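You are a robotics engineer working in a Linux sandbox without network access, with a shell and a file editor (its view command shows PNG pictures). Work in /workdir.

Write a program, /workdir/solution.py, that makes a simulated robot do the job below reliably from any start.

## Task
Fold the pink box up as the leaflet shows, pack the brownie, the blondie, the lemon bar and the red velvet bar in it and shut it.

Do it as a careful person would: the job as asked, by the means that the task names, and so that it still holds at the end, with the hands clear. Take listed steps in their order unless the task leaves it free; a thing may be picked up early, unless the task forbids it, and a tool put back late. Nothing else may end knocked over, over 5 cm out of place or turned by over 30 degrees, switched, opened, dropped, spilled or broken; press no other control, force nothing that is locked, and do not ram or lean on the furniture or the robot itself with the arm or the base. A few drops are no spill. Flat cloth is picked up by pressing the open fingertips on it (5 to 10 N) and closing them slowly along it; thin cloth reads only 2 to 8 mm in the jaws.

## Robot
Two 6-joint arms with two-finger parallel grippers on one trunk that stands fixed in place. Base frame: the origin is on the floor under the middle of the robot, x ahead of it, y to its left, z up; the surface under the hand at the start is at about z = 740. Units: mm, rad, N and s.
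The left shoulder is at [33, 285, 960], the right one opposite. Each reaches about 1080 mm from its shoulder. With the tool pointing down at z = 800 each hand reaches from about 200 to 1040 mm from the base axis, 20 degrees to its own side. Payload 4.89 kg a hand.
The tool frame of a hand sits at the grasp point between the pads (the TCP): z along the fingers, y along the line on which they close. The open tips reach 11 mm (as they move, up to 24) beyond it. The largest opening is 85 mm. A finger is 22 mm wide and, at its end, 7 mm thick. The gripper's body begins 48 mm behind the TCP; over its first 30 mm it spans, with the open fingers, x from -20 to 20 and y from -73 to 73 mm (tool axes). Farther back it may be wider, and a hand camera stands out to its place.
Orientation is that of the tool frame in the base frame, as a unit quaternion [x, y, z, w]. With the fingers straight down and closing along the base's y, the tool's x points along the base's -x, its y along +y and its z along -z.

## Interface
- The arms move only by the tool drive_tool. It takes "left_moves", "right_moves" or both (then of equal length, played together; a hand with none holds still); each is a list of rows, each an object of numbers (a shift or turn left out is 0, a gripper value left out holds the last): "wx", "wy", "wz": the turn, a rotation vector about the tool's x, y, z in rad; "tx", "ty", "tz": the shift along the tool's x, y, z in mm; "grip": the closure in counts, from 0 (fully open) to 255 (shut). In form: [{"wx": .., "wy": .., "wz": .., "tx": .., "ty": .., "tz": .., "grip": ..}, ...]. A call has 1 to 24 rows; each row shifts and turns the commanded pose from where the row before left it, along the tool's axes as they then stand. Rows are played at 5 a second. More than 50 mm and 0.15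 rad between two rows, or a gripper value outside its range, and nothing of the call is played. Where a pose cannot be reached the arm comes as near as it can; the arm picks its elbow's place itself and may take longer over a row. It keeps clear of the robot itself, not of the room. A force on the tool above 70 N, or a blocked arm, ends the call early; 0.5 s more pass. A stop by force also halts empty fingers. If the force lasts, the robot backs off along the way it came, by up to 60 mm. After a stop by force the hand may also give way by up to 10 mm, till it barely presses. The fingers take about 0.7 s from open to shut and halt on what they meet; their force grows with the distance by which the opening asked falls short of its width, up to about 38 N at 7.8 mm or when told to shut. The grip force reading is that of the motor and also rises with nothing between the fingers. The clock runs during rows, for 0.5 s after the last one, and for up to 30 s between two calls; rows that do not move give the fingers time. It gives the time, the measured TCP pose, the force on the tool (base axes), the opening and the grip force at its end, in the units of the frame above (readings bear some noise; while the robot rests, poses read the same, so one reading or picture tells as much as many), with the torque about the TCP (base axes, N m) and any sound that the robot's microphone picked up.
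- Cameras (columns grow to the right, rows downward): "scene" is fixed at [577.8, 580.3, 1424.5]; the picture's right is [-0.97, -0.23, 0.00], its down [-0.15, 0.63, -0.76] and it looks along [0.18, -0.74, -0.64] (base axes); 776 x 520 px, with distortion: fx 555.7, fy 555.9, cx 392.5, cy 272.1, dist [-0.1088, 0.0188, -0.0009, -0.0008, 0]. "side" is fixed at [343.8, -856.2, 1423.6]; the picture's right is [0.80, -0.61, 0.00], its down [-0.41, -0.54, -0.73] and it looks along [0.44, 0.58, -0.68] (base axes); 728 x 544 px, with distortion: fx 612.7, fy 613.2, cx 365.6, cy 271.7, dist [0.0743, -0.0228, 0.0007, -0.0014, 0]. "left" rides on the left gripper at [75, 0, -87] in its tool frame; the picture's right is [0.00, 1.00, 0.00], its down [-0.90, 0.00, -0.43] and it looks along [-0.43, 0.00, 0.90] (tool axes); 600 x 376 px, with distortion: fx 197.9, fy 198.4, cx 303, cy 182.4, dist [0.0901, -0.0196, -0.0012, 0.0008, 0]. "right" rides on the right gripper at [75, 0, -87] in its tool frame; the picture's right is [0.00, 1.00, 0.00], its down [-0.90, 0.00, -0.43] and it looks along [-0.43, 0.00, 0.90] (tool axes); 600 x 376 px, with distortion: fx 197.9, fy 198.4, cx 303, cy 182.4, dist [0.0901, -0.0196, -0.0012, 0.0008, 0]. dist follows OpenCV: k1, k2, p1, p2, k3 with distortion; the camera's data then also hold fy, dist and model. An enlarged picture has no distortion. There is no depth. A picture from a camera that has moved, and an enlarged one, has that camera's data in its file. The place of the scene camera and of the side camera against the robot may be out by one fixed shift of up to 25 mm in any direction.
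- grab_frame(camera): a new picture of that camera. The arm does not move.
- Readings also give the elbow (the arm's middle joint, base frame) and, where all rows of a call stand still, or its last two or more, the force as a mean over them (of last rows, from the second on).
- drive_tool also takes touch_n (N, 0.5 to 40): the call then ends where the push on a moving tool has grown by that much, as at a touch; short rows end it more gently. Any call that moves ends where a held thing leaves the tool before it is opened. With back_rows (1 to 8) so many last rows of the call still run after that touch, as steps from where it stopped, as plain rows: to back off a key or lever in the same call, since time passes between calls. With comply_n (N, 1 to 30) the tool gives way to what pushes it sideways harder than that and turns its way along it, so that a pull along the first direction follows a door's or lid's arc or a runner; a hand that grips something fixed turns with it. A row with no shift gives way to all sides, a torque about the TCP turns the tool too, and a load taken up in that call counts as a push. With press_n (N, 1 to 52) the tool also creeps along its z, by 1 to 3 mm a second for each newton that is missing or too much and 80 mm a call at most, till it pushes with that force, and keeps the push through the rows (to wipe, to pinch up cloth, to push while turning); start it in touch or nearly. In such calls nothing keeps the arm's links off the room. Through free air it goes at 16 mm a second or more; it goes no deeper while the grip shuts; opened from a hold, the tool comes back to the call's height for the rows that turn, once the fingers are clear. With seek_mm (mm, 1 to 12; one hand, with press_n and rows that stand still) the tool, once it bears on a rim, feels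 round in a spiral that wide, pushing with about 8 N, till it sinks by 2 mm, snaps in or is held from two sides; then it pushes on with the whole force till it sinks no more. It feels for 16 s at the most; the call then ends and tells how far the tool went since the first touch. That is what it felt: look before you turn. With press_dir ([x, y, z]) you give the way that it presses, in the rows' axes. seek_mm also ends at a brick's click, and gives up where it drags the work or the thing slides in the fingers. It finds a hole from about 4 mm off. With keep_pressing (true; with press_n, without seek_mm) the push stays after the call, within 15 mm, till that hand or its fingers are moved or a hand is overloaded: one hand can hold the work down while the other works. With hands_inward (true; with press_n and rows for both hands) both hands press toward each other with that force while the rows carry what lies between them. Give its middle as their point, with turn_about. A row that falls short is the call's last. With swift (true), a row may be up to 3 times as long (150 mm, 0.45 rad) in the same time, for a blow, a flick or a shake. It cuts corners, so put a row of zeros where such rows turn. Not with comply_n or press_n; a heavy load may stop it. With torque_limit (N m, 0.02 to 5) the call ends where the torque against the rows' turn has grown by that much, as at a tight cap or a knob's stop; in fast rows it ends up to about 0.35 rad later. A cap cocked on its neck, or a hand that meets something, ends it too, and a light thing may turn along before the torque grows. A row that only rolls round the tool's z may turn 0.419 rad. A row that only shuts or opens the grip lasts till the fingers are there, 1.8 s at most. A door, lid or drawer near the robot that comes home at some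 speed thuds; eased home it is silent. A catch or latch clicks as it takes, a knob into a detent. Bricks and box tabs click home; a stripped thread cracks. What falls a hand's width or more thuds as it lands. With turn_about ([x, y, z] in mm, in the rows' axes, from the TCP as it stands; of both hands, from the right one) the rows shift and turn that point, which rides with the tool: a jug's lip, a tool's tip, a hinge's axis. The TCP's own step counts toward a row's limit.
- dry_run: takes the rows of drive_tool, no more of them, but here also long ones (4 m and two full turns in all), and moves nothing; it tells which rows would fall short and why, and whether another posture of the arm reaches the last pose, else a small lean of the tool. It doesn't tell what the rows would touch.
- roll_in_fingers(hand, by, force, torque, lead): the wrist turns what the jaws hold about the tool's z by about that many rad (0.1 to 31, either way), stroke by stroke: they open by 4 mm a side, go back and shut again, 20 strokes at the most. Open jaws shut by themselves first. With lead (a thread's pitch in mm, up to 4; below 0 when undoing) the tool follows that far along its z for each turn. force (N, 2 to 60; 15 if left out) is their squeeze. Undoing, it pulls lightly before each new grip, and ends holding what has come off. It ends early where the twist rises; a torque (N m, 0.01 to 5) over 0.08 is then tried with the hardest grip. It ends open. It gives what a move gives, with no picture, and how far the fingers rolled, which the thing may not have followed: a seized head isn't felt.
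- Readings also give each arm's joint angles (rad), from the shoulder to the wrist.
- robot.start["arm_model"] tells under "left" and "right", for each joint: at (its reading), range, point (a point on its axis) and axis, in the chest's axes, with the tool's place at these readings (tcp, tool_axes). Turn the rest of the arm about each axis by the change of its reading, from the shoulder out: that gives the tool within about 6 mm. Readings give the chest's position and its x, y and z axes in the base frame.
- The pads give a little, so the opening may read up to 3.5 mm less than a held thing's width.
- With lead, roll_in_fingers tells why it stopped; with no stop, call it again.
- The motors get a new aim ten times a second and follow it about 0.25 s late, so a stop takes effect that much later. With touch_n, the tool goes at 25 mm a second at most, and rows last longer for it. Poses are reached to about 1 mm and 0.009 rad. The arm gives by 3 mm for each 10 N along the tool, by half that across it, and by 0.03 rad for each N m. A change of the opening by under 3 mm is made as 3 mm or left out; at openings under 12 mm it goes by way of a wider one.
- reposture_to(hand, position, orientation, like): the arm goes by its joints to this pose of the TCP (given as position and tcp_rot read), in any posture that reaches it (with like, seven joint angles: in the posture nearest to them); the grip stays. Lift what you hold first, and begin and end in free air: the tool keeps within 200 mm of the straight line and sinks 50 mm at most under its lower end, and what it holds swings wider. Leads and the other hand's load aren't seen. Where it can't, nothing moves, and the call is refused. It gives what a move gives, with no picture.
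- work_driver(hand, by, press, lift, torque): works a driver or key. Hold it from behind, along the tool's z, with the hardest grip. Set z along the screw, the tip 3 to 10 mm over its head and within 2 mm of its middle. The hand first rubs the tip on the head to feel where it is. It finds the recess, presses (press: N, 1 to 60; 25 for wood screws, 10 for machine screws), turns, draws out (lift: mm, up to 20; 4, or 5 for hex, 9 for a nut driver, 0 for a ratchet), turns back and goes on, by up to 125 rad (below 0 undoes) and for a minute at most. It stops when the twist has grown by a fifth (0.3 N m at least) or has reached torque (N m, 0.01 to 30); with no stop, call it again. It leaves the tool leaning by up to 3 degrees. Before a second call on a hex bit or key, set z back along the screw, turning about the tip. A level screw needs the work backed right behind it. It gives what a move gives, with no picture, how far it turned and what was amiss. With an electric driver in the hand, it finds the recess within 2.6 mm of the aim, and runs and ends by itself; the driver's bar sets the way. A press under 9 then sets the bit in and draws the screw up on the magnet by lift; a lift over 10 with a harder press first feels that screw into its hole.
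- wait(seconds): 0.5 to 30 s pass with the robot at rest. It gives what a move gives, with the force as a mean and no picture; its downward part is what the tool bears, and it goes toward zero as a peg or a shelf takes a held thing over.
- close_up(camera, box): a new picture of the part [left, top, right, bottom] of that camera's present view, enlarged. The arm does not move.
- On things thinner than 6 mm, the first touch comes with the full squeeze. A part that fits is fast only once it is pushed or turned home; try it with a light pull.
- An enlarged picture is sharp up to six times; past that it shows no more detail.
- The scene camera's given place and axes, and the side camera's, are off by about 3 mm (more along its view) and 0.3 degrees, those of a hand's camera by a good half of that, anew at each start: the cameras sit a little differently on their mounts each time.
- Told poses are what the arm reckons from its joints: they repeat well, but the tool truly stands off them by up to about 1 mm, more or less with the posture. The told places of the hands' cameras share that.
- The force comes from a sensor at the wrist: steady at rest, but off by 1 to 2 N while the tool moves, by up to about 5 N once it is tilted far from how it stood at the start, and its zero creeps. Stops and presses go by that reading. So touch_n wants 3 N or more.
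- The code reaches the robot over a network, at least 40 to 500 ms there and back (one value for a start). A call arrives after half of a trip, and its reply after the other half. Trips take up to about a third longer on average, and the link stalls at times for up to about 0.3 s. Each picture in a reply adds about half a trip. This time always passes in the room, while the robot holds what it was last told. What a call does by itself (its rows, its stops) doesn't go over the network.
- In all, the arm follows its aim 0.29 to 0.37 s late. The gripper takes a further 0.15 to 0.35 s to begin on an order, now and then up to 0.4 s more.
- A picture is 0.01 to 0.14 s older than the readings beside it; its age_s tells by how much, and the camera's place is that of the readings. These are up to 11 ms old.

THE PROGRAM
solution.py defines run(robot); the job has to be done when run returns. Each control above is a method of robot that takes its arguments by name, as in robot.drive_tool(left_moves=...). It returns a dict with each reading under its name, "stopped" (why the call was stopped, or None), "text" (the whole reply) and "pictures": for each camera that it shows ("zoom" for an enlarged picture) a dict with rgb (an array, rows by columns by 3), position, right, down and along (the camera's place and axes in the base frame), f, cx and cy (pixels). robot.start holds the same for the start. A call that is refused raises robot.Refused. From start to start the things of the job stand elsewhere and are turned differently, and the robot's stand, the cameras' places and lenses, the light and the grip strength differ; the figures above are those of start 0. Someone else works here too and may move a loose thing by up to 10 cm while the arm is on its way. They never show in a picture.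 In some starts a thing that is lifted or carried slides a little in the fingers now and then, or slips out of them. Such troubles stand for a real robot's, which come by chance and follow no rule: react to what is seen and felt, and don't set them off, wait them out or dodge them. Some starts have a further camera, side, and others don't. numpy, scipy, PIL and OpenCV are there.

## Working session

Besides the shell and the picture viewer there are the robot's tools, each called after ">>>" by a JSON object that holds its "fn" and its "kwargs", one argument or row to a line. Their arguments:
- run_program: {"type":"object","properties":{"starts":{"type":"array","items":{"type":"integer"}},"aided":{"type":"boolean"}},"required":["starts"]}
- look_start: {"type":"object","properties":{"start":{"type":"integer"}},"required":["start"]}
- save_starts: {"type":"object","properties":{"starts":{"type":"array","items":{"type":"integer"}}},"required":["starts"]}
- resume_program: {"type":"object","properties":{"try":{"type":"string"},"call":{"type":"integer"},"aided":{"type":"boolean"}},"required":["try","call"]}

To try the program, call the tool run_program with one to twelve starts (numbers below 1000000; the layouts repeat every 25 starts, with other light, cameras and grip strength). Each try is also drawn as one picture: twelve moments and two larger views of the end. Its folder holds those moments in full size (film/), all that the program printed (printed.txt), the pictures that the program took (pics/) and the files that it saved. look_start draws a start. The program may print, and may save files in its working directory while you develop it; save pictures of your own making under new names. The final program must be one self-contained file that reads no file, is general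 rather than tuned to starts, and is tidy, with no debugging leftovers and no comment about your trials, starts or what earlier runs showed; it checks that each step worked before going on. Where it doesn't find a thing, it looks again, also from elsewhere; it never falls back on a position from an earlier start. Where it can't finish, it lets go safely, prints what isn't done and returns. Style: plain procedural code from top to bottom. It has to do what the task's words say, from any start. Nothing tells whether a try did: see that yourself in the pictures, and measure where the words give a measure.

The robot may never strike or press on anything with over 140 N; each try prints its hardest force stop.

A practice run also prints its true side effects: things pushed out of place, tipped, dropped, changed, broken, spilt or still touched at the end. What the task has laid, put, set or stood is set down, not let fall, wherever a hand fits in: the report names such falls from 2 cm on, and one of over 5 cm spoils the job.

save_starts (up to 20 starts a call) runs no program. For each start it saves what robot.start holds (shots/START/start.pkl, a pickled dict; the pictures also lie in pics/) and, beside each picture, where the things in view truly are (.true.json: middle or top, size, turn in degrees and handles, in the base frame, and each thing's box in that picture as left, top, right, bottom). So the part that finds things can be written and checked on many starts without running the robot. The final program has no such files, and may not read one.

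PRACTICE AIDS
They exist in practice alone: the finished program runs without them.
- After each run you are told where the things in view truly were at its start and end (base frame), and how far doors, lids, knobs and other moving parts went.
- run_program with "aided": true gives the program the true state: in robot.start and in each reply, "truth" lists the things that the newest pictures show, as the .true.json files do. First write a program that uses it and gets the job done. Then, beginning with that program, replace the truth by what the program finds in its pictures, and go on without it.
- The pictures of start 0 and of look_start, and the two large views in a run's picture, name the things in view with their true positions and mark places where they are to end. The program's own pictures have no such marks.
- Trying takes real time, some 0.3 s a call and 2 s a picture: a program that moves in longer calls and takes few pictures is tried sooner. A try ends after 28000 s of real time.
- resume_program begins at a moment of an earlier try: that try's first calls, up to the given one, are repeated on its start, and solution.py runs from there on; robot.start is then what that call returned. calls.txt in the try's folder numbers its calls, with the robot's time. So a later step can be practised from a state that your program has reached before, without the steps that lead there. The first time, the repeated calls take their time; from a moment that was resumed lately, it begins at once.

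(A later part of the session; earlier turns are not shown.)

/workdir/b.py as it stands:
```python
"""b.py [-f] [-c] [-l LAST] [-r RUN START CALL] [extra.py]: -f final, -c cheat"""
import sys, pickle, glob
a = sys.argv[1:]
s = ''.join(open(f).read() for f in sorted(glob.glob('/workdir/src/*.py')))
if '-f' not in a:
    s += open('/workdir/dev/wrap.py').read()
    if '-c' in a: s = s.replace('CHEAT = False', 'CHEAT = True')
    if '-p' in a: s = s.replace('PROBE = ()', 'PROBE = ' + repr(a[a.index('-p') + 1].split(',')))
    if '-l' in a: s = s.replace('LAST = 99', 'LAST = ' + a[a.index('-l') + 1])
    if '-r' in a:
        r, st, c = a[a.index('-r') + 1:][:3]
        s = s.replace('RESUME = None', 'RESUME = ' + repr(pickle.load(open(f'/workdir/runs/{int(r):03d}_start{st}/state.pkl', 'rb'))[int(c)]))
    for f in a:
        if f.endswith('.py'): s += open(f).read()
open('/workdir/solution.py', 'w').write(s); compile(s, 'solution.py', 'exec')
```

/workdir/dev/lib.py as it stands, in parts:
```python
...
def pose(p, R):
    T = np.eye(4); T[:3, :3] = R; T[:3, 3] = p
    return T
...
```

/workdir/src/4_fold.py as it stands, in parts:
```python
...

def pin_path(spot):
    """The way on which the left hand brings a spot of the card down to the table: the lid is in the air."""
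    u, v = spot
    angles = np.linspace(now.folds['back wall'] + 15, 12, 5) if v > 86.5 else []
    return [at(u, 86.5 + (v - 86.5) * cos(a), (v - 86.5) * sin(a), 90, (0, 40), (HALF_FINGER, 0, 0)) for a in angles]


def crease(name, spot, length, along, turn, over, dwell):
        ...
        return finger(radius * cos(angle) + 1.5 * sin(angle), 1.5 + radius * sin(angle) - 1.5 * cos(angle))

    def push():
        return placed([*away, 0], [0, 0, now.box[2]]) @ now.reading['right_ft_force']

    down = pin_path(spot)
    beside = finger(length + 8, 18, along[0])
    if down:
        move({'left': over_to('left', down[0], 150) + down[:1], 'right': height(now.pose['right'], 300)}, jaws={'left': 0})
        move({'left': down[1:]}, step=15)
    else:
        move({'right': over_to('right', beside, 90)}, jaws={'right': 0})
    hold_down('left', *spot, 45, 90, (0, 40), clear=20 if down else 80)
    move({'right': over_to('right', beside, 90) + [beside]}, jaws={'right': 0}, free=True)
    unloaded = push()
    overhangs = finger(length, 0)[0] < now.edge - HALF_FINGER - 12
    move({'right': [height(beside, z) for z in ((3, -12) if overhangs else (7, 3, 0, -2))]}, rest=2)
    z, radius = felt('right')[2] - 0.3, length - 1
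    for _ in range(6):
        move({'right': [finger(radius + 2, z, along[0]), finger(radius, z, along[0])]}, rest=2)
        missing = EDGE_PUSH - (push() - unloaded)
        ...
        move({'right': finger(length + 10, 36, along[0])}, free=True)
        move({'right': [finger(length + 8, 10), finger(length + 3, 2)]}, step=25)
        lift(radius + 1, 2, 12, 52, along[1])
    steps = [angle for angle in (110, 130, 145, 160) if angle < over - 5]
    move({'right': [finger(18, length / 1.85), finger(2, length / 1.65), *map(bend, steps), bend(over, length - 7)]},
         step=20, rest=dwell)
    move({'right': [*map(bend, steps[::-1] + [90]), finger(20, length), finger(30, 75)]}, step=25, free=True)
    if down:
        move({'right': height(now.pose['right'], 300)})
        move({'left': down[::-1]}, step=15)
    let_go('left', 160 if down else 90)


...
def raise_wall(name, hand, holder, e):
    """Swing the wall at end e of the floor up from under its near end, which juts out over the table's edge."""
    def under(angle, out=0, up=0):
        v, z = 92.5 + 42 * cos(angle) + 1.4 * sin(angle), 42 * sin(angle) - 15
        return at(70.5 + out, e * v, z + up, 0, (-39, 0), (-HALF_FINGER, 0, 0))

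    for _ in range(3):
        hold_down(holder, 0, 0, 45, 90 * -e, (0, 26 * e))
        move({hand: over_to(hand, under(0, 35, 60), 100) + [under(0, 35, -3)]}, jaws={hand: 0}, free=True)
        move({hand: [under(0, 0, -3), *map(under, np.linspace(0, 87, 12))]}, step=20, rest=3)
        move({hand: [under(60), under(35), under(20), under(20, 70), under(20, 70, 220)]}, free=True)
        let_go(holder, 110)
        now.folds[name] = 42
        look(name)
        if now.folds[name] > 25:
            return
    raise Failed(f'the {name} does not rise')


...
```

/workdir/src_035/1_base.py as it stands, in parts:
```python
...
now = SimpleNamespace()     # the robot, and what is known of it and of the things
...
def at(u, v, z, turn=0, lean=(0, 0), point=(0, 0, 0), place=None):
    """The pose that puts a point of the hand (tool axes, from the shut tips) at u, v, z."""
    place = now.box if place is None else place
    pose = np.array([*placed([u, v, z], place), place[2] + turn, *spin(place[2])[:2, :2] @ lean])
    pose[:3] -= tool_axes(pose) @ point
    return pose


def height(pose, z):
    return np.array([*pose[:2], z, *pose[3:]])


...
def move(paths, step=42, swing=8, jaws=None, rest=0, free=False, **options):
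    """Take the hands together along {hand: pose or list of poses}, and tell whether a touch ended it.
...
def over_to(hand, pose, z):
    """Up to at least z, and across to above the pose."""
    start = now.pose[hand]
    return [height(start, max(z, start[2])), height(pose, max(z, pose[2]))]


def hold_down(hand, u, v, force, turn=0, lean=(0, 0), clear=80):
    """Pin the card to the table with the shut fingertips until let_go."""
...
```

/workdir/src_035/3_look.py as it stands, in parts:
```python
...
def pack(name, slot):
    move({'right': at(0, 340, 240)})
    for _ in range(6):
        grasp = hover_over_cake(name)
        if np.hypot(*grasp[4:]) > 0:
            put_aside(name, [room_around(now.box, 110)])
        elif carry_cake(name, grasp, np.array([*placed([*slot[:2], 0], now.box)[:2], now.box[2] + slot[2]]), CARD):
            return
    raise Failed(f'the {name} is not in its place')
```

```bash
cd /workdir; python3 - <<'E'
s = open('src/4_fold.py').read()
s = s.replace("""        move({'left': over_to('left', down[0], 150) + down[:1], 'right': height(now.pose['right'], 300)}, jaws={'left': 0})
        move({'left': down[1:]}, step=15)
""", """        park_right()
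        move({'left': over_to('left', down[0], 150) + down[:1]}, jaws={'left': 0})
        move({'left': down[1:]}, step=15)
""")
s = s.replace("clear=20 if down else 80)", "clear=35 if down else 80)").replace("+ 15, 12, 5)", "+ 15, 20, 4)")
s = s.replace("""        move({'right': height(now.pose['right'], 300)})
        move({'left': down[::-1]}, step=15)""", """        park_right()
        move({'left': down[::-1]}, step=15)""")
s = s.replace("def pin_path", """def park_right():
    move({'right': over_to('right', at(0, 360, 230), 120)})


def pin_path""")
s = s.replace("hold_down(holder, 0, 0, 45, 90 * -e, (0, 26 * e))", "hold_down(holder, 0, 5, 45, 90, (0, 26 if holder == 'left' else -10))")
open('src/4_fold.py', 'w').write(s)
s = open('src/3_look.py').read()
s = s.replace("    move({'right': at(0, 340, 240)})\n", "    park_right()\n")
open('src/3_look.py', 'w').write(s)
E
python3 b.py -c -p raise_wall,roll_inner -l 9 && python3 fake.py 2 5 2>&1 | tail -60
```

```text
== start 2
   aside red velvet bar [ 693. -129.   46.] -> [721.  92. 151.] heading 90.0 lean 0.0
   139 raise_wall:862<raise_back_wall:967<run:1057 {'right j3': (8, 0.16)}
   184 lift:764<crease:793<fold_up:811 {'clear': (11, 'cam', 'cam', 8)}
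   188 crease:799<fold_up:811<fold_wings_and_flap:973 {'clear': (22, 'cam', 'cam', 3)}
   189 crease:801<fold_up:811<fold_wings_and_flap:973 {'clear': (22, 'cam', 'cam', 2)}
   aside brownie [898.  61. -51.] -> [897. 160. 135.] heading 129.0 lean 4.0
The box is folded, packed and shut.
   time 611 calls 288 [[644, -200, 180], [679, -92, 180]]
== start 5
   aside brownie [885.  22. 174.] -> [885. 156. 182.] heading 180.0 lean 6.0
   183 lift:764<crease:793<fold_up:811 {'clear': (11, 'cam', 'cam', 8)}
   187 crease:799<fold_up:811<fold_wings_and_flap:973 {'clear': (22, 'cam', 'cam', 3)}
   188 crease:801<fold_up:811<fold_wings_and_flap:973 {'clear': (22, 'cam', 'cam', 2)}
   aside blondie [1021.   19.   85.] -> [897. 136. 179.] heading 175.0 lean 39.0
   aside lemon bar [961. 244.  96.] -> [905. 164. 180.] heading 186.0 lean 6.0
The box is folded, packed and shut.
   time 649 calls 302 [[744.0, -143.0, 180.0], [779.0, -26.0, 180.0]]
```

>>> {"fn": "run_program", "kwargs": {
  "starts": [2,5,11],
  "aided": true
}}

```text
start 2: the program ran to its end; ended at 361 s after 185 calls; force stops 0; side effects: treat box inner is still touched; picture: runs/036_start2/film.png
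truly, at the start (base frame, mm): pink box middle [870.0, -260.0, 741.0], turned 160.0 degrees; brownie middle [898.0, 61.0, 753.0], turned -51.0 degrees; pink box inside top [870.0, -262.0, 743.0], turned 160.0 degrees; blondie middle [649.0, 154.0, 753.0], turned -57.0 degrees; lemon bar middle [815.0, 106.0, 753.0], turned 143.0 degrees; red velvet bar middle [693.0, -129.0, 753.0], turned 46.0 degrees; pink box right back ear middle [731.0, -327.0, 741.0], turned to 0.0 degrees (shut 90.0, open 0.0); pink box right side middle [770.0, -223.0, 741.0], turned to -0.0 degrees (shut 90.0, open 0.0); teal stop peg middle [750.0, 345.0, 761.0], turned 180.0 degrees; pink box right lid wing middle [702.0, -435.0, 741.0], turned to 0.0 degrees (shut 90.0, open 0.0); peg block middle [750.0, 345.0, 747.0], turned -90.0 degrees; pink box back wall middle [831.0, -365.0, 741.0], turned to -0.0 degrees (shut 90.0, open 0.0); pink box right front ear middle [809.0, -117.0, 741.0], turned to -0.0 degrees (shut 90.0, open 0.0); letter t tile middle [715.0, 415.0, 752.0], turned -102.0 degrees; pink box lid middle [794.0, -466.0, 741.0], turned to 0.0 degrees (shut 90.0, open 0.0); letter a tile middle [785.0, 415.0, 752.0], turned -70.0 degrees
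truly, at the end (base frame, mm): pink box middle [655.0, -202.0, 741.0], turned -179.0 degrees; brownie middle [898.0, 61.0, 753.0], turned -51.0 degrees; pink box inside top [655.0, -204.0, 743.0], turned -179.0 degrees; blondie middle [649.0, 154.0, 753.0], turned -57.0 degrees; lemon bar middle [815.0, 106.0, 753.0], turned 143.0 degrees; red velvet bar middle [721.0, 91.0, 753.0], turned 61.0 degrees; pink box inner wall middle [654.0, -126.0, 808.0], turned to 3.0 degrees (shut 90.0, open 0.0); pink box wall top middle [653.0, -103.0, 792.0], turned to 71.6 degrees (shut 90.0, open 0.0); pink box front wall middle [653.0, -108.0, 766.0], turned to 71.8 degrees (shut 90.0, open 0.0); pink box right back ear middle [602.0, -290.0, 768.0], turned to 83.1 degrees (shut 90.0, open 0.0); pink box right front ear middle [601.0, -119.0, 768.0], turned to 88.2 degrees (shut 90.0, open 0.0); pink box left back ear middle [710.0, -286.0, 768.0], turned to 86.7 degrees (shut 90.0, open 0.0); pink box left front ear middle [707.0, -117.0, 768.0], turned to 87.8 degrees (shut 90.0, open 0.0); pink box back wall middle [656.0, -315.0, 742.0], turned to 0.1 degrees (shut 90.0, open 0.0); pink box right side middle [573.0, -203.0, 767.0], turned to 88.9 degrees (shut 90.0, open 0.0); pink box left side middle [737.0, -201.0, 767.0], turned to 87.7 degrees (shut 90.0, open 0.0)
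truly, parts that move: pink box right back ear turns from 90 (shut) to 0 (open) degrees: 0 at the start, -75.9 to 161.1 on the way, 83.1 at the end; pink box right side turns from 90 (shut) to 0 (open) degrees: -0 at the start, -0.9 to 160.3 on the way, 88.9 at the end; pink box right lid wing turns from 90 (shut) to 0 (open) degrees: 0 at the start, 0 to 0 on the way, 0 at the end; pink box back wall turns from 90 (shut) to 0 (open) degrees: -0 at the start, -0.9 to 0.4 on the way, 0.1 at the end; pink box right front ear turns from 90 (shut) to 0 (open) degrees: -0 at the start, -75.9 to 160.1 on the way, 88.2 at the end; pink box lid turns from 90 (shut) to 0 (open) degrees: 0 at the start, 0 to 0.6 on the way, -0 at the end; pink box front wall turns from 90 (shut) to 0 (open) degrees: -0 at the start, -0.2 to 92.2 on the way, 71.8 at the end; pink box wall top turns from 90 (shut) to 0 (open) degrees: -0 at the start, -0 to 96.1 on the way, 71.6 at the end
== 0 call 0 t0
== 1 call 6 t6
<23> aside red velvet bar [ 693.5 -124.     0. ] -> [720.5  91.5 148.5]
<30> e[-0.1 -2.4 -0.5]  | 
cal right True [1.68, 0.37, -3.41, -0.03, 0.11, -0.25] [ 0.3  0.1 -0.2]
cal left True [-0.42, 0.17, -1.21, -0.02, -0.04, -0.01] [ 0.7 -0.3 -0. ]
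== 2 call 50 t94
<67> e[-0.1  0.4  0.4] near side:88 | near=88 eNB=-39 eNF=-39
<86> e[-0.1  0.1  0.3] far side:87 | far=87 eFB=-37 eFF=-37
== 3 call 86 t179
<99> e[0.3 0.5 0.3] near side:82 far side:83 far back ear:80 near back ear:76 | far=83 near=82 eFB=87 eNB=83
<112> e[-0.9  0.2  0.3] near side:-64 far side:78 far front ear:79 near front ear:123 | far=80 eFF=84 eNF=83
== 4 call 112 t242
<126> e[-0.3  0.4  0.5] front wall:48 | 
== 5 call 126 t272
Stopped, as the tabs do not lock. Not done: roll the inner wall over and lock it, raise the back wall, draw the box nearer, fold the wings and the flap
end 185 360.6

start 5: the program ran to its end; ended at 301 s after 180 calls; force stops 0; side effects: treat box inner is still touched; picture: runs/036_start5/film.png
truly, at the start (base frame, mm): pink box middle [807.0, -234.0, 741.0], turned 174.0 degrees; brownie middle [885.0, 22.0, 753.0], turned 174.0 degrees; pink box inside top [807.0, -235.0, 743.0], turned 174.0 degrees; blondie middle [1021.0, 19.0, 753.0], turned 85.0 degrees; lemon bar middle [961.0, 244.0, 753.0], turned 96.0 degrees; red velvet bar middle [789.0, 222.0, 753.0], turned -119.0 degrees; pink box right side middle [700.0, -223.0, 741.0], turned to -0.0 degrees (shut 90.0, open 0.0); pink box right front ear middle [712.0, -111.0, 741.0], turned to -0.0 degrees (shut 90.0, open 0.0); pink box right back ear middle [689.0, -334.0, 741.0], turned to 0.0 degrees (shut 90.0, open 0.0); teal stop peg middle [850.0, 345.0, 761.0], turned 180.0 degrees; peg block middle [850.0, 345.0, 747.0], turned -90.0 degrees; letter t tile middle [815.0, 415.0, 752.0], turned -102.0 degrees; pink box front wall middle [818.0, -122.0, 741.0], turned to -0.0 degrees (shut 90.0, open 0.0); pink box wall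 top middle [821.0, -93.0, 741.0], turned to -0.0 degrees (shut 90.0, open 0.0); pink box inner wall middle [824.0, -65.0, 741.0], turned to -0.0 degrees (shut 90.0, open 0.0); letter a tile middle [885.0, 415.0, 752.0], turned -70.0 degrees
truly, at the end (base frame, mm): pink box middle [748.0, -151.0, 741.0], turned -180.0 degrees; brownie middle [886.0, 152.0, 753.0], turned -178.0 degrees; pink box inside top [748.0, -152.0, 743.0], turned -180.0 degrees; blondie middle [1021.0, 19.0, 753.0], turned 85.0 degrees; lemon bar middle [961.0, 244.0, 753.0], turned 96.0 degrees; red velvet bar middle [789.0, 222.0, 753.0], turned -119.0 degrees; pink box inner wall middle [748.0, -48.0, 810.0], turned to 8.1 degrees (shut 90.0, open 0.0); pink box wall top middle [748.0, -34.0, 785.0], turned to 59.1 degrees (shut 90.0, open 0.0); pink box front wall middle [748.0, -48.0, 762.0], turned to 52.1 degrees (shut 90.0, open 0.0); pink box right back ear middle [695.0, -238.0, 768.0], turned to 82.2 degrees (shut 90.0, open 0.0); pink box right front ear middle [694.0, -66.0, 768.0], turned to 85.6 degrees (shut 90.0, open 0.0); pink box left back ear middle [804.0, -236.0, 769.0], turned to 85.8 degrees (shut 90.0, open 0.0); pink box left front ear middle [802.0, -65.0, 769.0], turned to 85.2 degrees (shut 90.0, open 0.0); pink box back wall middle [749.0, -263.0, 741.0], turned to -0.0 degrees (shut 90.0, open 0.0); pink box right side middle [666.0, -151.0, 767.0], turned to 87.8 degrees (shut 90.0, open 0.0); pink box left side middle [832.0, -150.0, 767.0], turned to 86.5 degrees (shut 90.0, open 0.0)
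truly, parts that move: pink box right side turns from 90 (shut) to 0 (open) degrees: -0 at the start, -3.1 to 160.4 on the way, 87.8 at the end; pink box right front ear turns from 90 (shut) to 0 (open) degrees: -0 at the start, -76.1 to 160.2 on the way, 85.6 at the end; pink box right back ear turns from 90 (shut) to 0 (open) degrees: 0 at the start, -76.1 to 161 on the way, 82.2 at the end; pink box front wall turns from 90 (shut) to 0 (open) degrees: -0 at the start, -0.4 to 91.6 on the way, 52.1 at the end; pink box wall top turns from 90 (shut) to 0 (open) degrees: -0 at the start, -0 to 97.2 on the way, 59.1 at the end; pink box inner wall turns from 90 (shut) to 0 (open) degrees: -0 at the start, -0 to 20.3 on the way, 8.1 at the end; pink box back wall turns from 90 (shut) to 0 (open) degrees: -0 at the start, -0.9 to 0.2 on the way, -0 at the end; pink box right lid wing turns from 90 (shut) to 0 (open) degrees: 0 at the start, 0 to 0 on the way, -0 at the end
== 0 call 0 t0
== 1 call 6 t5
<21> aside brownie [879.5  20.    0. ] -> [884.2 149.8 180.9]
<28> e[-3.6 -0.9  0.4]  | 
cal right True [-0.81, 1.21, 4.43, -0.19, 0.03, 0.02] [-0.4  1.1  0.4]
<45> e[-0.1 -2.2 -0.1]  | 
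cal left True [2.37, -0.11, 0.2, 0.01, 0.06, -0.15] [-0.2 -0.1  0.1]
== 2 call 48 t76
<66> e[-0.1  0.5  0.3] near side:87 | near=87 eNB=-38 eNF=-38
<85> e[-0.4  0.2  0.2] far side:85 | far=86 eFB=-36 eFF=-36
== 3 call 85 t154
<98> e[0.2 1.  0.1] near side:80 far side:82 far back ear:84 near back ear:76 | far=82 near=81 eFB=86 eNB=82
<111> e[0.4 0.9 0.1] near side:81 far side:79 far front ear:85 near front ear:81 | far=79 eFF=85 eNF=82
== 4 call 111 t210
<125> e[-0.4  1.   0.1] front wall:46 | 
== 5 call 125 t238
Stopped, as the tabs do not lock. Not done: roll the inner wall over and lock it, raise the back wall, draw the box nearer, fold the wings and the flap
end 180 301.1

start 11: the program ran to its end; ended at 326 s after 200 calls; force stops 0; side effects: treat box inner is still touched; picture: runs/036_start11/film.png
truly, at the start (base frame, mm): pink box middle [842.0, -167.0, 741.0], turned 155.0 degrees; brownie middle [651.0, -47.0, 753.0], turned -165.0 degrees; pink box inside top [842.0, -168.0, 743.0], turned 155.0 degrees; blondie middle [712.0, 197.0, 753.0], turned 180.0 degrees; lemon bar middle [834.0, 97.0, 753.0], turned -30.0 degrees; red velvet bar middle [822.0, 308.0, 753.0], turned -14.0 degrees; pink box right back ear middle [698.0, -222.0, 741.0], turned to 0.0 degrees (shut 90.0, open 0.0); pink box right lid wing middle [660.0, -327.0, 741.0], turned to 0.0 degrees (shut 90.0, open 0.0); teal stop peg middle [750.0, 395.0, 761.0], turned 180.0 degrees; pink box back wall middle [795.0, -268.0, 741.0], turned to -0.0 degrees (shut 90.0, open 0.0); peg block middle [750.0, 395.0, 747.0], turned -90.0 degrees; pink box right side middle [746.0, -121.0, 741.0], turned to -0.0 degrees (shut 90.0, open 0.0); pink box lid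 middle [749.0, -365.0, 741.0], turned to 0.0 degrees (shut 90.0, open 0.0); letter t tile middle [715.0, 465.0, 752.0], turned -102.0 degrees; pink box lid flap middle [705.0, -458.0, 741.0], turned to 0.0 degrees (shut 90.0, open 0.0); letter a tile middle [785.0, 465.0, 752.0], turned -70.0 degrees
truly, at the end (base frame, mm): pink box middle [654.0, -203.0, 741.0], turned -180.0 degrees; brownie middle [649.0, 93.0, 753.0], turned -157.0 degrees; pink box inside top [654.0, -204.0, 743.0], turned -180.0 degrees; blondie middle [712.0, 197.0, 753.0], turned 180.0 degrees; lemon bar middle [834.0, 97.0, 753.0], turned -30.0 degrees; red velvet bar middle [822.0, 308.0, 753.0], turned -14.0 degrees; pink box inner wall middle [653.0, -123.0, 806.0], turned to 8.9 degrees (shut 90.0, open 0.0); pink box wall top middle [653.0, -99.0, 791.0], turned to 72.6 degrees (shut 90.0, open 0.0); pink box front wall middle [653.0, -106.0, 765.0], turned to 66.7 degrees (shut 90.0, open 0.0); pink box right back ear middle [600.0, -291.0, 768.0], turned to 81.6 degrees (shut 90.0, open 0.0); pink box right front ear middle [600.0, -119.0, 768.0], turned to 87.6 degrees (shut 90.0, open 0.0); pink box left back ear middle [709.0, -288.0, 769.0], turned to 85.5 degrees (shut 90.0, open 0.0); pink box left front ear middle [707.0, -118.0, 769.0], turned to 86.9 degrees (shut 90.0, open 0.0); pink box back wall middle [655.0, -315.0, 742.0], turned to 0.3 degrees (shut 90.0, open 0.0); pink box right side middle [572.0, -203.0, 767.0], turned to 88.3 degrees (shut 90.0, open 0.0); pink box left side middle [737.0, -202.0, 767.0], turned to 86.9 degrees (shut 90.0, open 0.0)
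truly, parts that move: pink box right back ear turns from 90 (shut) to 0 (open) degrees: 0 at the start, -77.8 to 161 on the way, 81.6 at the end; pink box right lid wing turns from 90 (shut) to 0 (open) degrees: 0 at the start, 0 to 0 on the way, 0 at the end; pink box back wall turns from 90 (shut) to 0 (open) degrees: -0 at the start, -0.8 to 0.6 on the way, 0.3 at the end; pink box right side turns from 90 (shut) to 0 (open) degrees: -0 at the start, -1.2 to 160.9 on the way, 88.3 at the end; pink box lid turns from 90 (shut) to 0 (open) degrees: 0 at the start, -0.2 to 0.6 on the way, -0.2 at the end; pink box lid flap turns from 90 (shut) to 0 (open) degrees: 0 at the start, 0 to 0 on the way, 0 at the end; pink box right front ear turns from 90 (shut) to 0 (open) degrees: -0 at the start, -77.8 to 160.8 on the way, 87.6 at the end; pink box left back ear turns from 90 (shut) to 0 (open) degrees: 0 at the start, -75.6 to 162.2 on the way, 85.5 at the end
== 0 call 0 t0
== 1 call 6 t5
<23> aside brownie [649.5 -50.    0. ] -> [650.   93.  114.3]
cal right True [0.71, 2.56, -1.85, 0.17, 0.06, -0.01] [ 0.1  0.2 -0.3]
<47> e[1.5 2.2 0. ]  | 
cal left True [-0.62, -1.39, 4.33, 0.1, -0.04, -0.01] [-0.3  0.2 -0. ]
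== 2 call 50 t78
<67> e[-0.3  0.4  0.3] near side:84 | near=88 eNB=-40 eNF=-40
<86> e[-0.1  0.3  0. ] far side:1 | 
<105> e[-0.1  0.2 -0.1] far side:85 | far=86 eFB=-38 eFF=-38
== 3 call 105 t190
<118> e[-0.7 -0.1 -0.1] near side:81 far side:82 far back ear:91 near back ear:76 | far=83 near=81 eFB=86 eNB=82
<131> e[-0.4 -0.1 -0.1] near side:82 far side:80 far front ear:87 near front ear:87 | far=80 eFF=85 eNF=82
== 4 call 131 t243
<145> e[-0.3  0.2  0.1] front wall:45 | 
== 5 call 145 t268
Stopped, as the tabs do not lock. Not done: roll the inner wall over and lock it, raise the back wall, draw the box nearer, fold the wings and the flap
end 200 325.9
```

```bash
cd /workdir; for s in 2 5 11; do echo "-- $s"; sed -n '/== 4/,$p' runs/036_start$s/trace.txt | cut -c1-150 | grep -v "^ *tilt0$" | head -46; done
```

```text
-- 2
== 4 raise the front wall
113 t248 hold_down:202 r[ 0.2  5.7 34. ] F[0 0 0] w0.0/17.4 
114 t250 hold_down:203 r[-0.8  5.1  8.1] F[0 0 0] w0.0/17.3 
115 t252 hold_down:205 r[-0.7  5.   3.5] F[12  0 46] w0.0/11.0 
116 t256 raise_wall:860 l[ 115.1 -134.4  -23.7] F[-3 -1  1] w0.0/16.4 
118 t260 raise_wall:861 l[ 77.8 -99.1  18.9] F[ -1 -10  -1] w0.0/16.7 
      eFF=101 eNF=104 h1=92 tilt0
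120 t264 raise_wall:862 l[ 148.5 -132.   212.3] F[-2 -1  1] w0.0/15.8 
      eFF=84 eNF=83 h1=47 tilt0
122 t267 let_go:211<raise_wall:863 r[-0.8  5.7 91.7] F[ 0  0 -1] w0.0/17.0 
124 t272 look:518 l[ -41.2 -199.8  150.1] F[ 0 -1  0] w0.0/15.9 r[-40.   71.1 209. ] F[0 0 0] w0.0/17.2 
<126> e[-0.3  0.4  0.5] front wall:48 | 
== 5 roll the inner wall over and lock it
127 t278 hold_down:202 r[-0.6 54.7 35.1] F[ 0 -1  0] w0.0/16.9 
128 t280 hold_down:203 r[-0.9 54.5  8.7] F[0 0 0] w0.0/16.8 
129 t282 hold_down:205 r[-0.6 54.1  3.7] F[12  0 45] w0.0/11.1 
130 t285 roll_inner_wall:879 l[   1.9 -226.8   43.6] F[0 0 1] w43.9/0.0 
132 t288 roll_inner_wall:880 l[  -0.7 -117.2   82.1] F[ 0 -2  0] w43.6/0.0 
      eFF=90 eNF=90 h1=90 h2=4 h3=3 tilt0
134 t292 roll_inner_wall:881 l[ -1.3 -70.8  54.6] F[-1  1  6] w48.0/1.6 
      eFF=107 eNF=107 h2=59 h3=12 tilt0
136 t294 roll_inner_wall:882 l[ -1.8 -65.6  26.4] F[-1 -1  7] w53.6/4.5 
      far=89 near=89 eFF=103 eNF=103 h2=83 tilt0
138 t297 roll_inner_wall:884 l[ -1.6 -69.6  22.1] F[0 1 6] w52.8/3.1 
      eFF=92 eNF=91 h1=86 h2=95 tilt0
140 t299 roll_inner_wall:884 l[ -1.1 -71.8  22.8] F[0 0 4] w52.0/1.1 stopped in row 3 (left hand): the held thing left the tool; the commanded pose is
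      eFF=89 tilt0
142 t302 move:177<roll_inner_wall:884 l[ -0.  -74.9  19.3] F[ 0 -1  4] w49.1/3.1 stopped in row 3 (left hand): the held thing left the tool; the comma
      h3=7 tilt0
144 t304 move:177<move:177 l[ -0.2 -75.3  17.9] F[1 0 6] w49.7/2.0 
145 t306 roll_inner_wall:885 l[ -0.6 -74.9  14. ] F[ 0 -1  6] w51.6/0.7 stopped in row 2 (left hand): the held thing left the tool; the commanded pose
      h1=83 tilt0
147 t308 move:177<roll_inner_wall:885 l[ -0.1 -75.9  10.7] F[-2 -1  5] w54.3/0.8 
149 t310 roll_inner_wall:886 l[ -0.3 -79.6   7.1] F[-1 -1  6] w63.6/1.2 
151 t313 roll_inner_wall:889 l[ -0.3 -79.9  12.1] F[-2  1  5] w62.0/3.1 
153 t315 roll_inner_wall:890 l[ -0.4 -81.4   6. ] F[ 0 -1  5] w67.2/1.2 
155 t318 roll_inner_wall:892 l[  0.1 -82.    8.2] F[1 1 5] w67.6/2.5 
      h1=78 tilt0
157 t321 roll_inner_wall:892 l[ -0.6 -82.8   8.2] F[-2 -3  5] w63.2/0.7 
      eFF=92 h1=81 tilt0
159 t323 roll_inner_wall:892 l[ -0.1 -81.7   8.1] F[-2  0  5] w66.4/2.8 
161 t325 roll_inner_wall:889 l[ -0.1 -80.1  14.3] F[0 2 5] w60.5/2.8 
      eFF=89 tilt0
163 t328 roll_inner_wall:890 l[ -0.1 -81.6   6.6] F[-1 -1  6] w66.0/1.4 
165 t330 roll_inner_wall:892 l[  0.1 -81.8   8.4] F[1 2 5] w68.8/3.1 
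      h1=76 tilt0
-- 5
== 4 raise the front wall
112 t216 hold_down:202 r[ 0.7  5.5 35.2] F[0 0 0] w0.0/31.2 
113 t217 hold_down:203 r[-1.   5.1  8.6] F[0 0 0] w0.0/30.3 
114 t219 hold_down:205 r[-1.1  4.7  3.9] F[12  2 45] w0.0/32.0 
115 t223 raise_wall:860 l[ 112.4 -134.2  -24.5] F[ 1 -1 -2] w0.0/33.6 
117 t227 raise_wall:861 l[ 81.2 -98.8  18.9] F[ 5 -9 -4] w0.0/33.8 
      eFF=92 eNF=93 h1=91 tilt0
119 t231 raise_wall:862 l[ 149.7 -132.6  212. ] F[ 0 -1 -3] w0.0/33.2 
      eFF=85 eNF=82 h1=45 tilt0
121 t233 let_go:211<raise_wall:863 r[-0.7  5.4 88.5] F[0 0 0] w0.0/31.4 
123 t238 look:518 l[ -40.8 -199.3  149.3] F[0 0 0] w0.0/34.0 r[-40.5  70.2 210.7] F[0 0 0] w0.0/31.4 
<125> e[-0.4  1.   0.1] front wall:46 | 
== 5 roll the inner wall over and lock it
126 t243 hold_down:202 r[-0.3 54.7 34.4] F[0 0 0] w0.0/31.3 
127 t244 hold_down:203 r[ 0.  54.6  8.2] F[-1  0  0] w0.0/31.0 
128 t246 hold_down:205 r[-0.4 54.6  3.6] F[12 -2 45] w0.0/32.2 
129 t249 roll_inner_wall:879 l[   0.2 -227.4   43.4] F[-1  1  0] w43.7/0.0 
131 t251 roll_inner_wall:880 l[   0.2 -116.4   81.9] F[-1 -1  1] w43.7/0.1 
      eFF=91 eNF=91 h1=90 h2=4 h3=4 tilt0
133 t254 roll_inner_wall:881 l[ -0.5 -70.   54.5] F[-1  2  6] w45.5/1.7 
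      eFF=108 eNF=108 h2=60 h3=13 tilt0
135 t256 roll_inner_wall:882 l[ -1.1 -68.   27.8] F[ 1 -7 13] w49.1/8.4 
      far=88 near=88 eFF=103 eNF=104 h2=80 tilt0
137 t259 roll_inner_wall:884 l[ -1.1 -74.2  23.9] F[  0 -10  12] w38.7/5.5 
      eFF=96 eNF=96 h2=83 tilt0
139 t261 roll_inner_wall:884 l[ -1.4 -76.8  23. ] F[ 0 -5 14] w34.8/22.9 
      h2=90 h3=7 tilt0
141 t262 roll_inner_wall:885 l[ -1.3 -77.1  19. ] F[ 1 -6 19] w34.8/20.4 
      eNF=93 h2=96 tilt0
143 t265 roll_inner_wall:886 l[ -1.7 -77.8  16.3] F[-2  3 18] w34.8/20.3 
      eFF=90 eNF=90 tilt0
145 t266 roll_inner_wall:889 l[ -1.5 -78.   16.3] F[-5  7  9] w34.8/19.5 
      h3=10 tilt0
147 t269 roll_inner_wall:890 l[ -1.7 -78.5  15. ] F[-2  4 17] w35.1/19.3 
      h3=12 tilt0
149 t270 roll_inner_wall:892 l[ -1.4 -78.7  14.6] F[-2  6 13] w35.1/18.6 
      h1=87 h3=9 tilt0
151 t272 roll_inner_wall:892 l[ -1.3 -82.7  13.9] F[-2 -6 12] w35.1/16.8 
      h3=20 tilt0
153 t274 roll_inner_wall:892 l[ -1.2 -80.4  13.9] F[-2  1 13] w35.1/18.4 
      h3=16 tilt0
155 t276 roll_inner_wall:889 l[ -1.2 -80.4  14. ] F[-3 -2  2] w35.1/18.5 
157 t278 roll_inner_wall:890 l[ -1.3 -80.5  13.8] F[-1 -1 16] w35.1/18.1 
159 t279 roll_inner_wall:892 l[ -1.1 -78.8  14.3] F[-2  5 13] w35.1/19.0 
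      h3=11 tilt0
161 t281 roll_inner_wall:892 l[ -1.1 -82.5  13.9] F[-1 -6 13] w35.1/17.3 
-- 11
== 4 raise the front wall
132 t248 hold_down:202 r[ 0.4  4.9 34.5] F[-1 -1  0] w0.0/28.7 
133 t250 hold_down:203 r[-0.1  4.9  8.3] F[-1 -1  0] w0.0/28.6 
134 t251 hold_down:205 r[-0.3  5.1  4.1] F[12  0 45] w0.0/26.0 
135 t255 raise_wall:860 l[ 113.2 -135.5  -25.7] F[ 1 -1 -2] w0.0/25.9 
137 t259 raise_wall:861 l[ 78.8 -98.8  19.8] F[ 3 -9 -4] w0.0/25.7 
      eFF=99 eNF=100 h1=92 tilt0
139 t262 raise_wall:862 l[ 149.6 -132.2  212.7] F[ 1 -1 -2] w0.0/26.0 
      eFF=85 eNF=82 h1=45 tilt0
141 t264 let_go:211<raise_wall:863 r[ 0.4  6.  90.8] F[-1 -1  0] w0.0/28.9 
143 t268 look:518 l[ -39.8 -200.4  149.7] F[ 0  0 -1] w0.0/25.3 r[-41.   70.  210.6] F[0 0 0] w0.0/29.1 
<145> e[-0.3  0.2  0.1] front wall:45 | 
== 5 roll the inner wall over and lock it
146 t273 hold_down:202 r[ 0.7 54.9 34.6] F[-1 -1  0] w0.0/28.5 
147 t274 hold_down:203 r[ 0.3 54.9  7.9] F[-1 -1  0] w0.0/28.9 
148 t276 hold_down:205 r[-0.2 54.7  3.9] F[12 -1 45] w0.0/26.4 
149 t279 roll_inner_wall:879 l[  -0.3 -227.4   43. ] F[0 0 0] w44.5/0.0 
151 t281 roll_inner_wall:880 l[   0.1 -117.9   82.7] F[-1 -2 -2] w44.1/0.0 
      eFF=90 eNF=90 h1=90 h2=4 h3=3 tilt0
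153 t283 roll_inner_wall:881 l[ -0.1 -71.4  54.9] F[0 0 5] w46.4/1.2 
      eFF=106 eNF=106 h2=60 h3=13 tilt0
155 t286 roll_inner_wall:882 l[ -1.2 -68.1  28.3] F[ 1 -7 10] w49.5/7.7 
      far=88 near=88 eFF=103 eNF=103 h2=80 tilt0
157 t288 roll_inner_wall:884 l[ -1.6 -74.   24.8] F[ 0 -9 12] w40.6/11.7 
      eFF=96 eNF=95 h3=8 tilt0
159 t290 roll_inner_wall:884 l[ -1.1 -77.6  21.7] F[-1 -6 10] w35.1/15.1 
      h2=91 tilt0
161 t291 roll_inner_wall:885 l[ -1.  -78.   18.2] F[ 1 -7 16] w35.1/14.9 
      h2=95 tilt0
163 t293 roll_inner_wall:886 l[ -1.4 -78.9  14.4] F[-1 -1 14] w35.1/13.5 
      eFF=90 eNF=90 h3=12 tilt0
165 t295 roll_inner_wall:889 l[ -1.1 -79.3  14.6] F[-4  4  5] w35.1/13.3 
167 t297 roll_inner_wall:890 l[ -1.1 -79.2  13.3] F[-2  2 13] w35.1/12.7 
169 t298 roll_inner_wall:892 l[ -0.9 -79.7  14.2] F[-1  5 11] w35.1/13.2 
      h1=87 h3=10 tilt0
171 t300 roll_inner_wall:892 l[ -1.  -82.8  13.4] F[ 0 -7 11] w35.1/11.3 
      h3=19 tilt0
173 t301 roll_inner_wall:892 l[ -1.2 -80.6  13.5] F[-1 -1  9] w35.1/12.2 
      h3=16 tilt0
175 t302 roll_inner_wall:889 l[ -0.7 -80.9  13.9] F[-2 -1  1] w35.1/12.2 
177 t304 roll_inner_wall:890 l[ -0.3 -81.1  13.8] F[ 2 -1 14] w35.1/12.0 
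179 t306 roll_inner_wall:892 l[ -0.2 -79.7  14.1] F[ 1  5 12] w35.1/13.0 
      h3=11 tilt0
181 t308 roll_inner_wall:892 l[ -0.8 -83.   13.6] F[ 1 -5 12] w35.1/11.6 
      h3=20 tilt0
183 t309 roll_inner_wall:892 l[ -1.1 -80.6  13.6] F[-2  1 10] w35.1/12.2 
```

```bash
cd /workdir; for s in 2 11; do echo "-- $s"; sed -n '/== 2/,/== 3/p' runs/036_start$s/trace.txt | cut -c1-150 | grep -v "hold_down:20[23]\|let_go\|look"; done
```

```text
-- 2
== 2 fold the sides up
51 t97 crease:780 r[152.5  24.4  90.2] F[0 0 0] w0.0/16.9 
54 t105 hold_down:205 l[-35.    8.1   9.2] F[10 -5 45] w0.0/10.8 
55 t108 crease:782 r[152.   23.8  17.5] F[0 0 0] w0.0/17.5 
56 t110 crease:785 r[152.4  25.  -11.5] F[0 0 0] w0.0/16.9 
57 t112 crease:788 r[143.5  24.5 -11. ] F[0 0 0] w0.0/17.1 
58 t114 crease:788 r[142.9  24.9 -11.9] F[6 1 0] w0.0/10.9 
59 t115 crease:788 r[142.4  25.1 -11.7] F[11  1  0] w0.0/11.4 
60 t117 crease:788 r[141.4  25.5 -12. ] F[13  2  0] w0.0/10.6 
61 t120 lift:764<crease:793 r[123.8  25.6  27.5] F[8 2 2] w0.0/11.0 
62 t124 crease:799 r[51.  35.1 15.9] F[11  1 12] w0.0/11.1 
63 t127 crease:801 r[122.7  35.4  75.7] F[-1  0  0] w0.0/17.2 
<67> e[-0.1  0.4  0.4] near side:88 | near=88 eNB=-39 eNF=-39
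68 t138 crease:780 r[-153.2    5.7   89.4] F[0 0 0] w0.0/16.7 
71 t146 hold_down:205 l[19.6 -6.9  9.5] F[10 -4 43] w0.0/11.2 
72 t148 crease:782 r[-153.     6.6   17.2] F[0 0 0] w0.0/16.9 
73 t151 crease:785 r[-152.5    4.7   -0.4] F[1 0 3] w0.0/17.1 
74 t152 crease:788 r[-143.9    4.7   -0.4] F[-3  0  0] w0.0/10.9 
75 t154 crease:788 r[-143.9    4.7   -0.2] F[-10   1   0] w0.0/11.7 
76 t156 crease:788 r[-143.8    4.8   -0.1] F[-14   0   0] w0.0/10.8 
77 t159 lift:764<crease:793 r[-129.3    5.    36.1] F[-10   0   4] w0.0/10.9 
78 t160 crease:795 r[-153.9    4.3   35.8] F[0 0 0] w0.0/17.3 
79 t162 crease:796 r[-148.    50.3    2.2] F[0 0 0] w0.0/17.0 
80 t165 lift:764<crease:797 r[-122.5   50.6   31.7] F[-4  1 -2] w0.0/11.1 
81 t170 crease:799 r[-52.9  50.1  16.9] F[-11  -1  10] w0.0/10.5 
82 t172 crease:801 r[-122.6   50.2   74.9] F[ 0  0 -1] w0.0/17.5 
<86> e[-0.1  0.1  0.3] far side:87 | far=87 eFB=-37 eFF=-37
== 3 fold the ears in
-- 11
== 2 fold the sides up
51 t81 crease:780 r[152.6  25.4  89. ] F[0 0 1] w0.0/28.7 
54 t88 hold_down:205 l[-35.2   8.4   9.6] F[ 8 -5 44] w0.0/26.1 
55 t91 crease:782 r[151.9  25.4  17. ] F[ 0 -1  0] w0.0/29.1 
56 t92 crease:785 r[151.9  25.4 -12.4] F[0 0 0] w0.0/28.4 
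57 t94 crease:788 r[143.3  24.9 -13.2] F[ 0 -1  1] w0.0/29.1 
58 t95 crease:788 r[142.6  25.4 -13.6] F[5 0 0] w0.0/26.1 
59 t97 crease:788 r[141.9  25.9 -13.6] F[11  1  1] w0.0/25.6 
60 t98 crease:788 r[141.   25.8 -14.3] F[13  2  1] w0.0/26.3 
61 t100 lift:764<crease:793 r[122.7  25.6  25.9] F[8 2 3] w0.0/25.4 
62 t105 crease:799 r[51.5 35.1 15.4] F[14  1 16] w0.0/25.8 
63 t107 crease:801 r[121.6  35.7  73.9] F[-1  0  0] w0.0/28.8 
<67> e[-0.3  0.4  0.3] near side:84 | near=88 eNB=-40 eNF=-40
68 t116 crease:780 r[-151.7    5.5   89.4] F[-1  0  0] w0.0/29.4 
71 t123 hold_down:205 l[19.8 -6.4  9.3] F[ 9 -4 44] w0.0/25.6 
72 t124 crease:782 r[-151.4    5.1   18.4] F[0 0 0] w0.0/29.3 
73 t126 crease:785 r[-152.1    4.9    0.2] F[-1  0  4] w0.0/28.8 
74 t128 crease:788 r[-144.3    5.3    0.4] F[-5  0  0] w0.0/26.3 
75 t129 crease:788 r[-144.3    5.6    1. ] F[-10   1   1] w0.0/25.4 
76 t131 crease:788 r[-144.1    5.6    1.4] F[-18   0   0] w0.0/25.6 
77 t134 lift:764<crease:793 r[-126.8    4.6   33.8] F[-1  0  0] w0.0/28.6 
78 t135 crease:795 r[-154.5    5.5   35.6] F[-1  0  0] w0.0/28.7 
79 t137 crease:796 r[-147.4   49.6    1.4] F[-1 -1  1] w0.0/28.7 
80 t139 lift:764<crease:797 r[-122.2   49.6   31.6] F[-1  0  0] w0.0/29.2 
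81 t143 crease:799 r[-48.8  50.2   9.6] F[-1  0  0] w0.0/28.9 
82 t146 crease:801 r[-122.7   49.9   74.1] F[-1  0  0] w0.0/29.1 
<86> e[-0.1  0.3  0. ] far side:1 | 
87 t155 crease:780 r[-151.4    4.1   89.1] F[-1  0  0] w0.0/28.5 
90 t162 hold_down:205 l[20.2 -6.9  9.5] F[ 9 -5 44] w0.0/26.0 
91 t164 crease:782 r[-150.5    4.2   17.1] F[-1  0  0] w0.0/28.4 
92 t166 crease:785 r[-152.9    5.3    0.2] F[ 0 -2  4] w0.0/29.8 
93 t168 crease:788 r[-144.1    5.5    0.2] F[-1  0  0] w0.0/29.3 
94 t169 crease:788 r[-144.     5.3    1.1] F[-9 -1  0] w0.0/25.6 
95 t170 crease:788 r[-144.     5.4    1.4] F[-15  -1   0] w0.0/26.2 
96 t173 lift:764<crease:793 r[-129.3    5.4   35.6] F[-7  0  1] w0.0/25.6 
97 t174 crease:795 r[-154.9    5.1   36.4] F[0 0 1] w0.0/28.9 
98 t176 crease:796 r[-147.1   50.     2.1] F[-1 -1  0] w0.0/28.8 
99 t178 lift:764<crease:797 r[-121.7   50.1   30.7] F[-4  1 -1] w0.0/24.9 
100 t182 crease:799 r[-53.3  49.9  17.1] F[-12   0  11] w0.0/25.6 
101 t185 crease:801 r[-122.2   49.6   74.3] F[0 0 0] w0.0/28.4 
<105> e[-0.1  0.2 -0.1] far side:85 | far=86 eFB=-38 eFF=-38
== 3 fold the ears in
```

```bash
cd /workdir; ls runs/036_start2/pics | sed -n 1,200p | grep png | tr '\n' ' '; cat mont.py; ls runs/036_start2/film
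```

```text
000_left.png 000_right.png 000_scene.png 000_side.png 002_left.png 003_right.png 006_left.png 007_right.png 010_left.png 012_left.png 015_left.png 017_left.png 029_left.png 033_right.png 035_right.png 038_right.png 041_right.png 050_right.png 055_left.png 058_left.png 060_left.png 063_left.png 064_right.png 085_left.png 086_right.png 109_left.png 110_right.png 124_left.png 125_right.png 140_left.png 141_right.png 147_left.png 149_left.png 151_left.png 153_right.png 156_left.png 157_right.png 162_left.png 165_left.png 167_left.png 169_left.png 171_left.png 173_left.png 175_left.png 179_left.png 181_left.png 183_left.png 185_left.png 187_left.png 189_left.png 192_left.png 194_left.png 196_left.png 198_left.png 200_left.png 202_left.png 204_left.png 207_left.png 209_left.png 211_left.png 213_left.png 215_left.png 218_left.png 220_left.png import cv2,glob,numpy as np,sys
d=glob.glob(f'/workdir/runs/{int(sys.argv[1]):03d}_*'+(sys.argv[3] if len(sys.argv)>3 else ''))[0]
fs=sorted(glob.glob(d+'/pics/*zoom.png'))
sel=eval(sys.argv[2]) if len(sys.argv)>2 else range(len(fs))
fs=[fs[i] for i in sel]; print([f[-12:-9] for f in fs])
ims=[cv2.resize(cv2.imread(f),(480,310),interpolation=cv2.INTER_AREA) for f in fs]
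n=min(3,len(ims))
while len(ims)%n: ims.append(ims[0]*0)
cv2.imwrite('/workdir/pics/m.png',np.vstack([np.hstack(ims[i:i+n]) for i in range(0,len(ims),n)]))
00_0s.png
01_18s.png
02_44s.png
03_63s.png
04_85s.png
05_115s.png
06_142s.png
07_179s.png
08_215s.png
09_256s.png
10_321s.png
11_361s.png
```

```bash
cd /workdir; cat > m2.py <<'E'
import cv2,sys,glob,numpy as np
d=glob.glob(f'/workdir/runs/{int(sys.argv[1]):03d}_start{sys.argv[2]}')[0]
fs=[glob.glob(f'{d}/pics/{int(k):03d}_*.png')[0] if k.isdigit() else glob.glob(f'{d}/{k}')[0] for k in sys.argv[3:]]
ims=[cv2.resize(cv2.imread(f),(600,376),interpolation=cv2.INTER_AREA) for f in fs]
n=2 if len(ims)<=4 else 3
while len(ims)%n: ims.append(ims[0]*0)
cv2.imwrite('/workdir/pics/m.png',np.vstack([np.hstack(ims[i:i+n]) for i in range(0,len(ims),n)]))
E
python3 m2.py 36 2 165 167 169 171 175 film/10*
```

```text
(no output)
```

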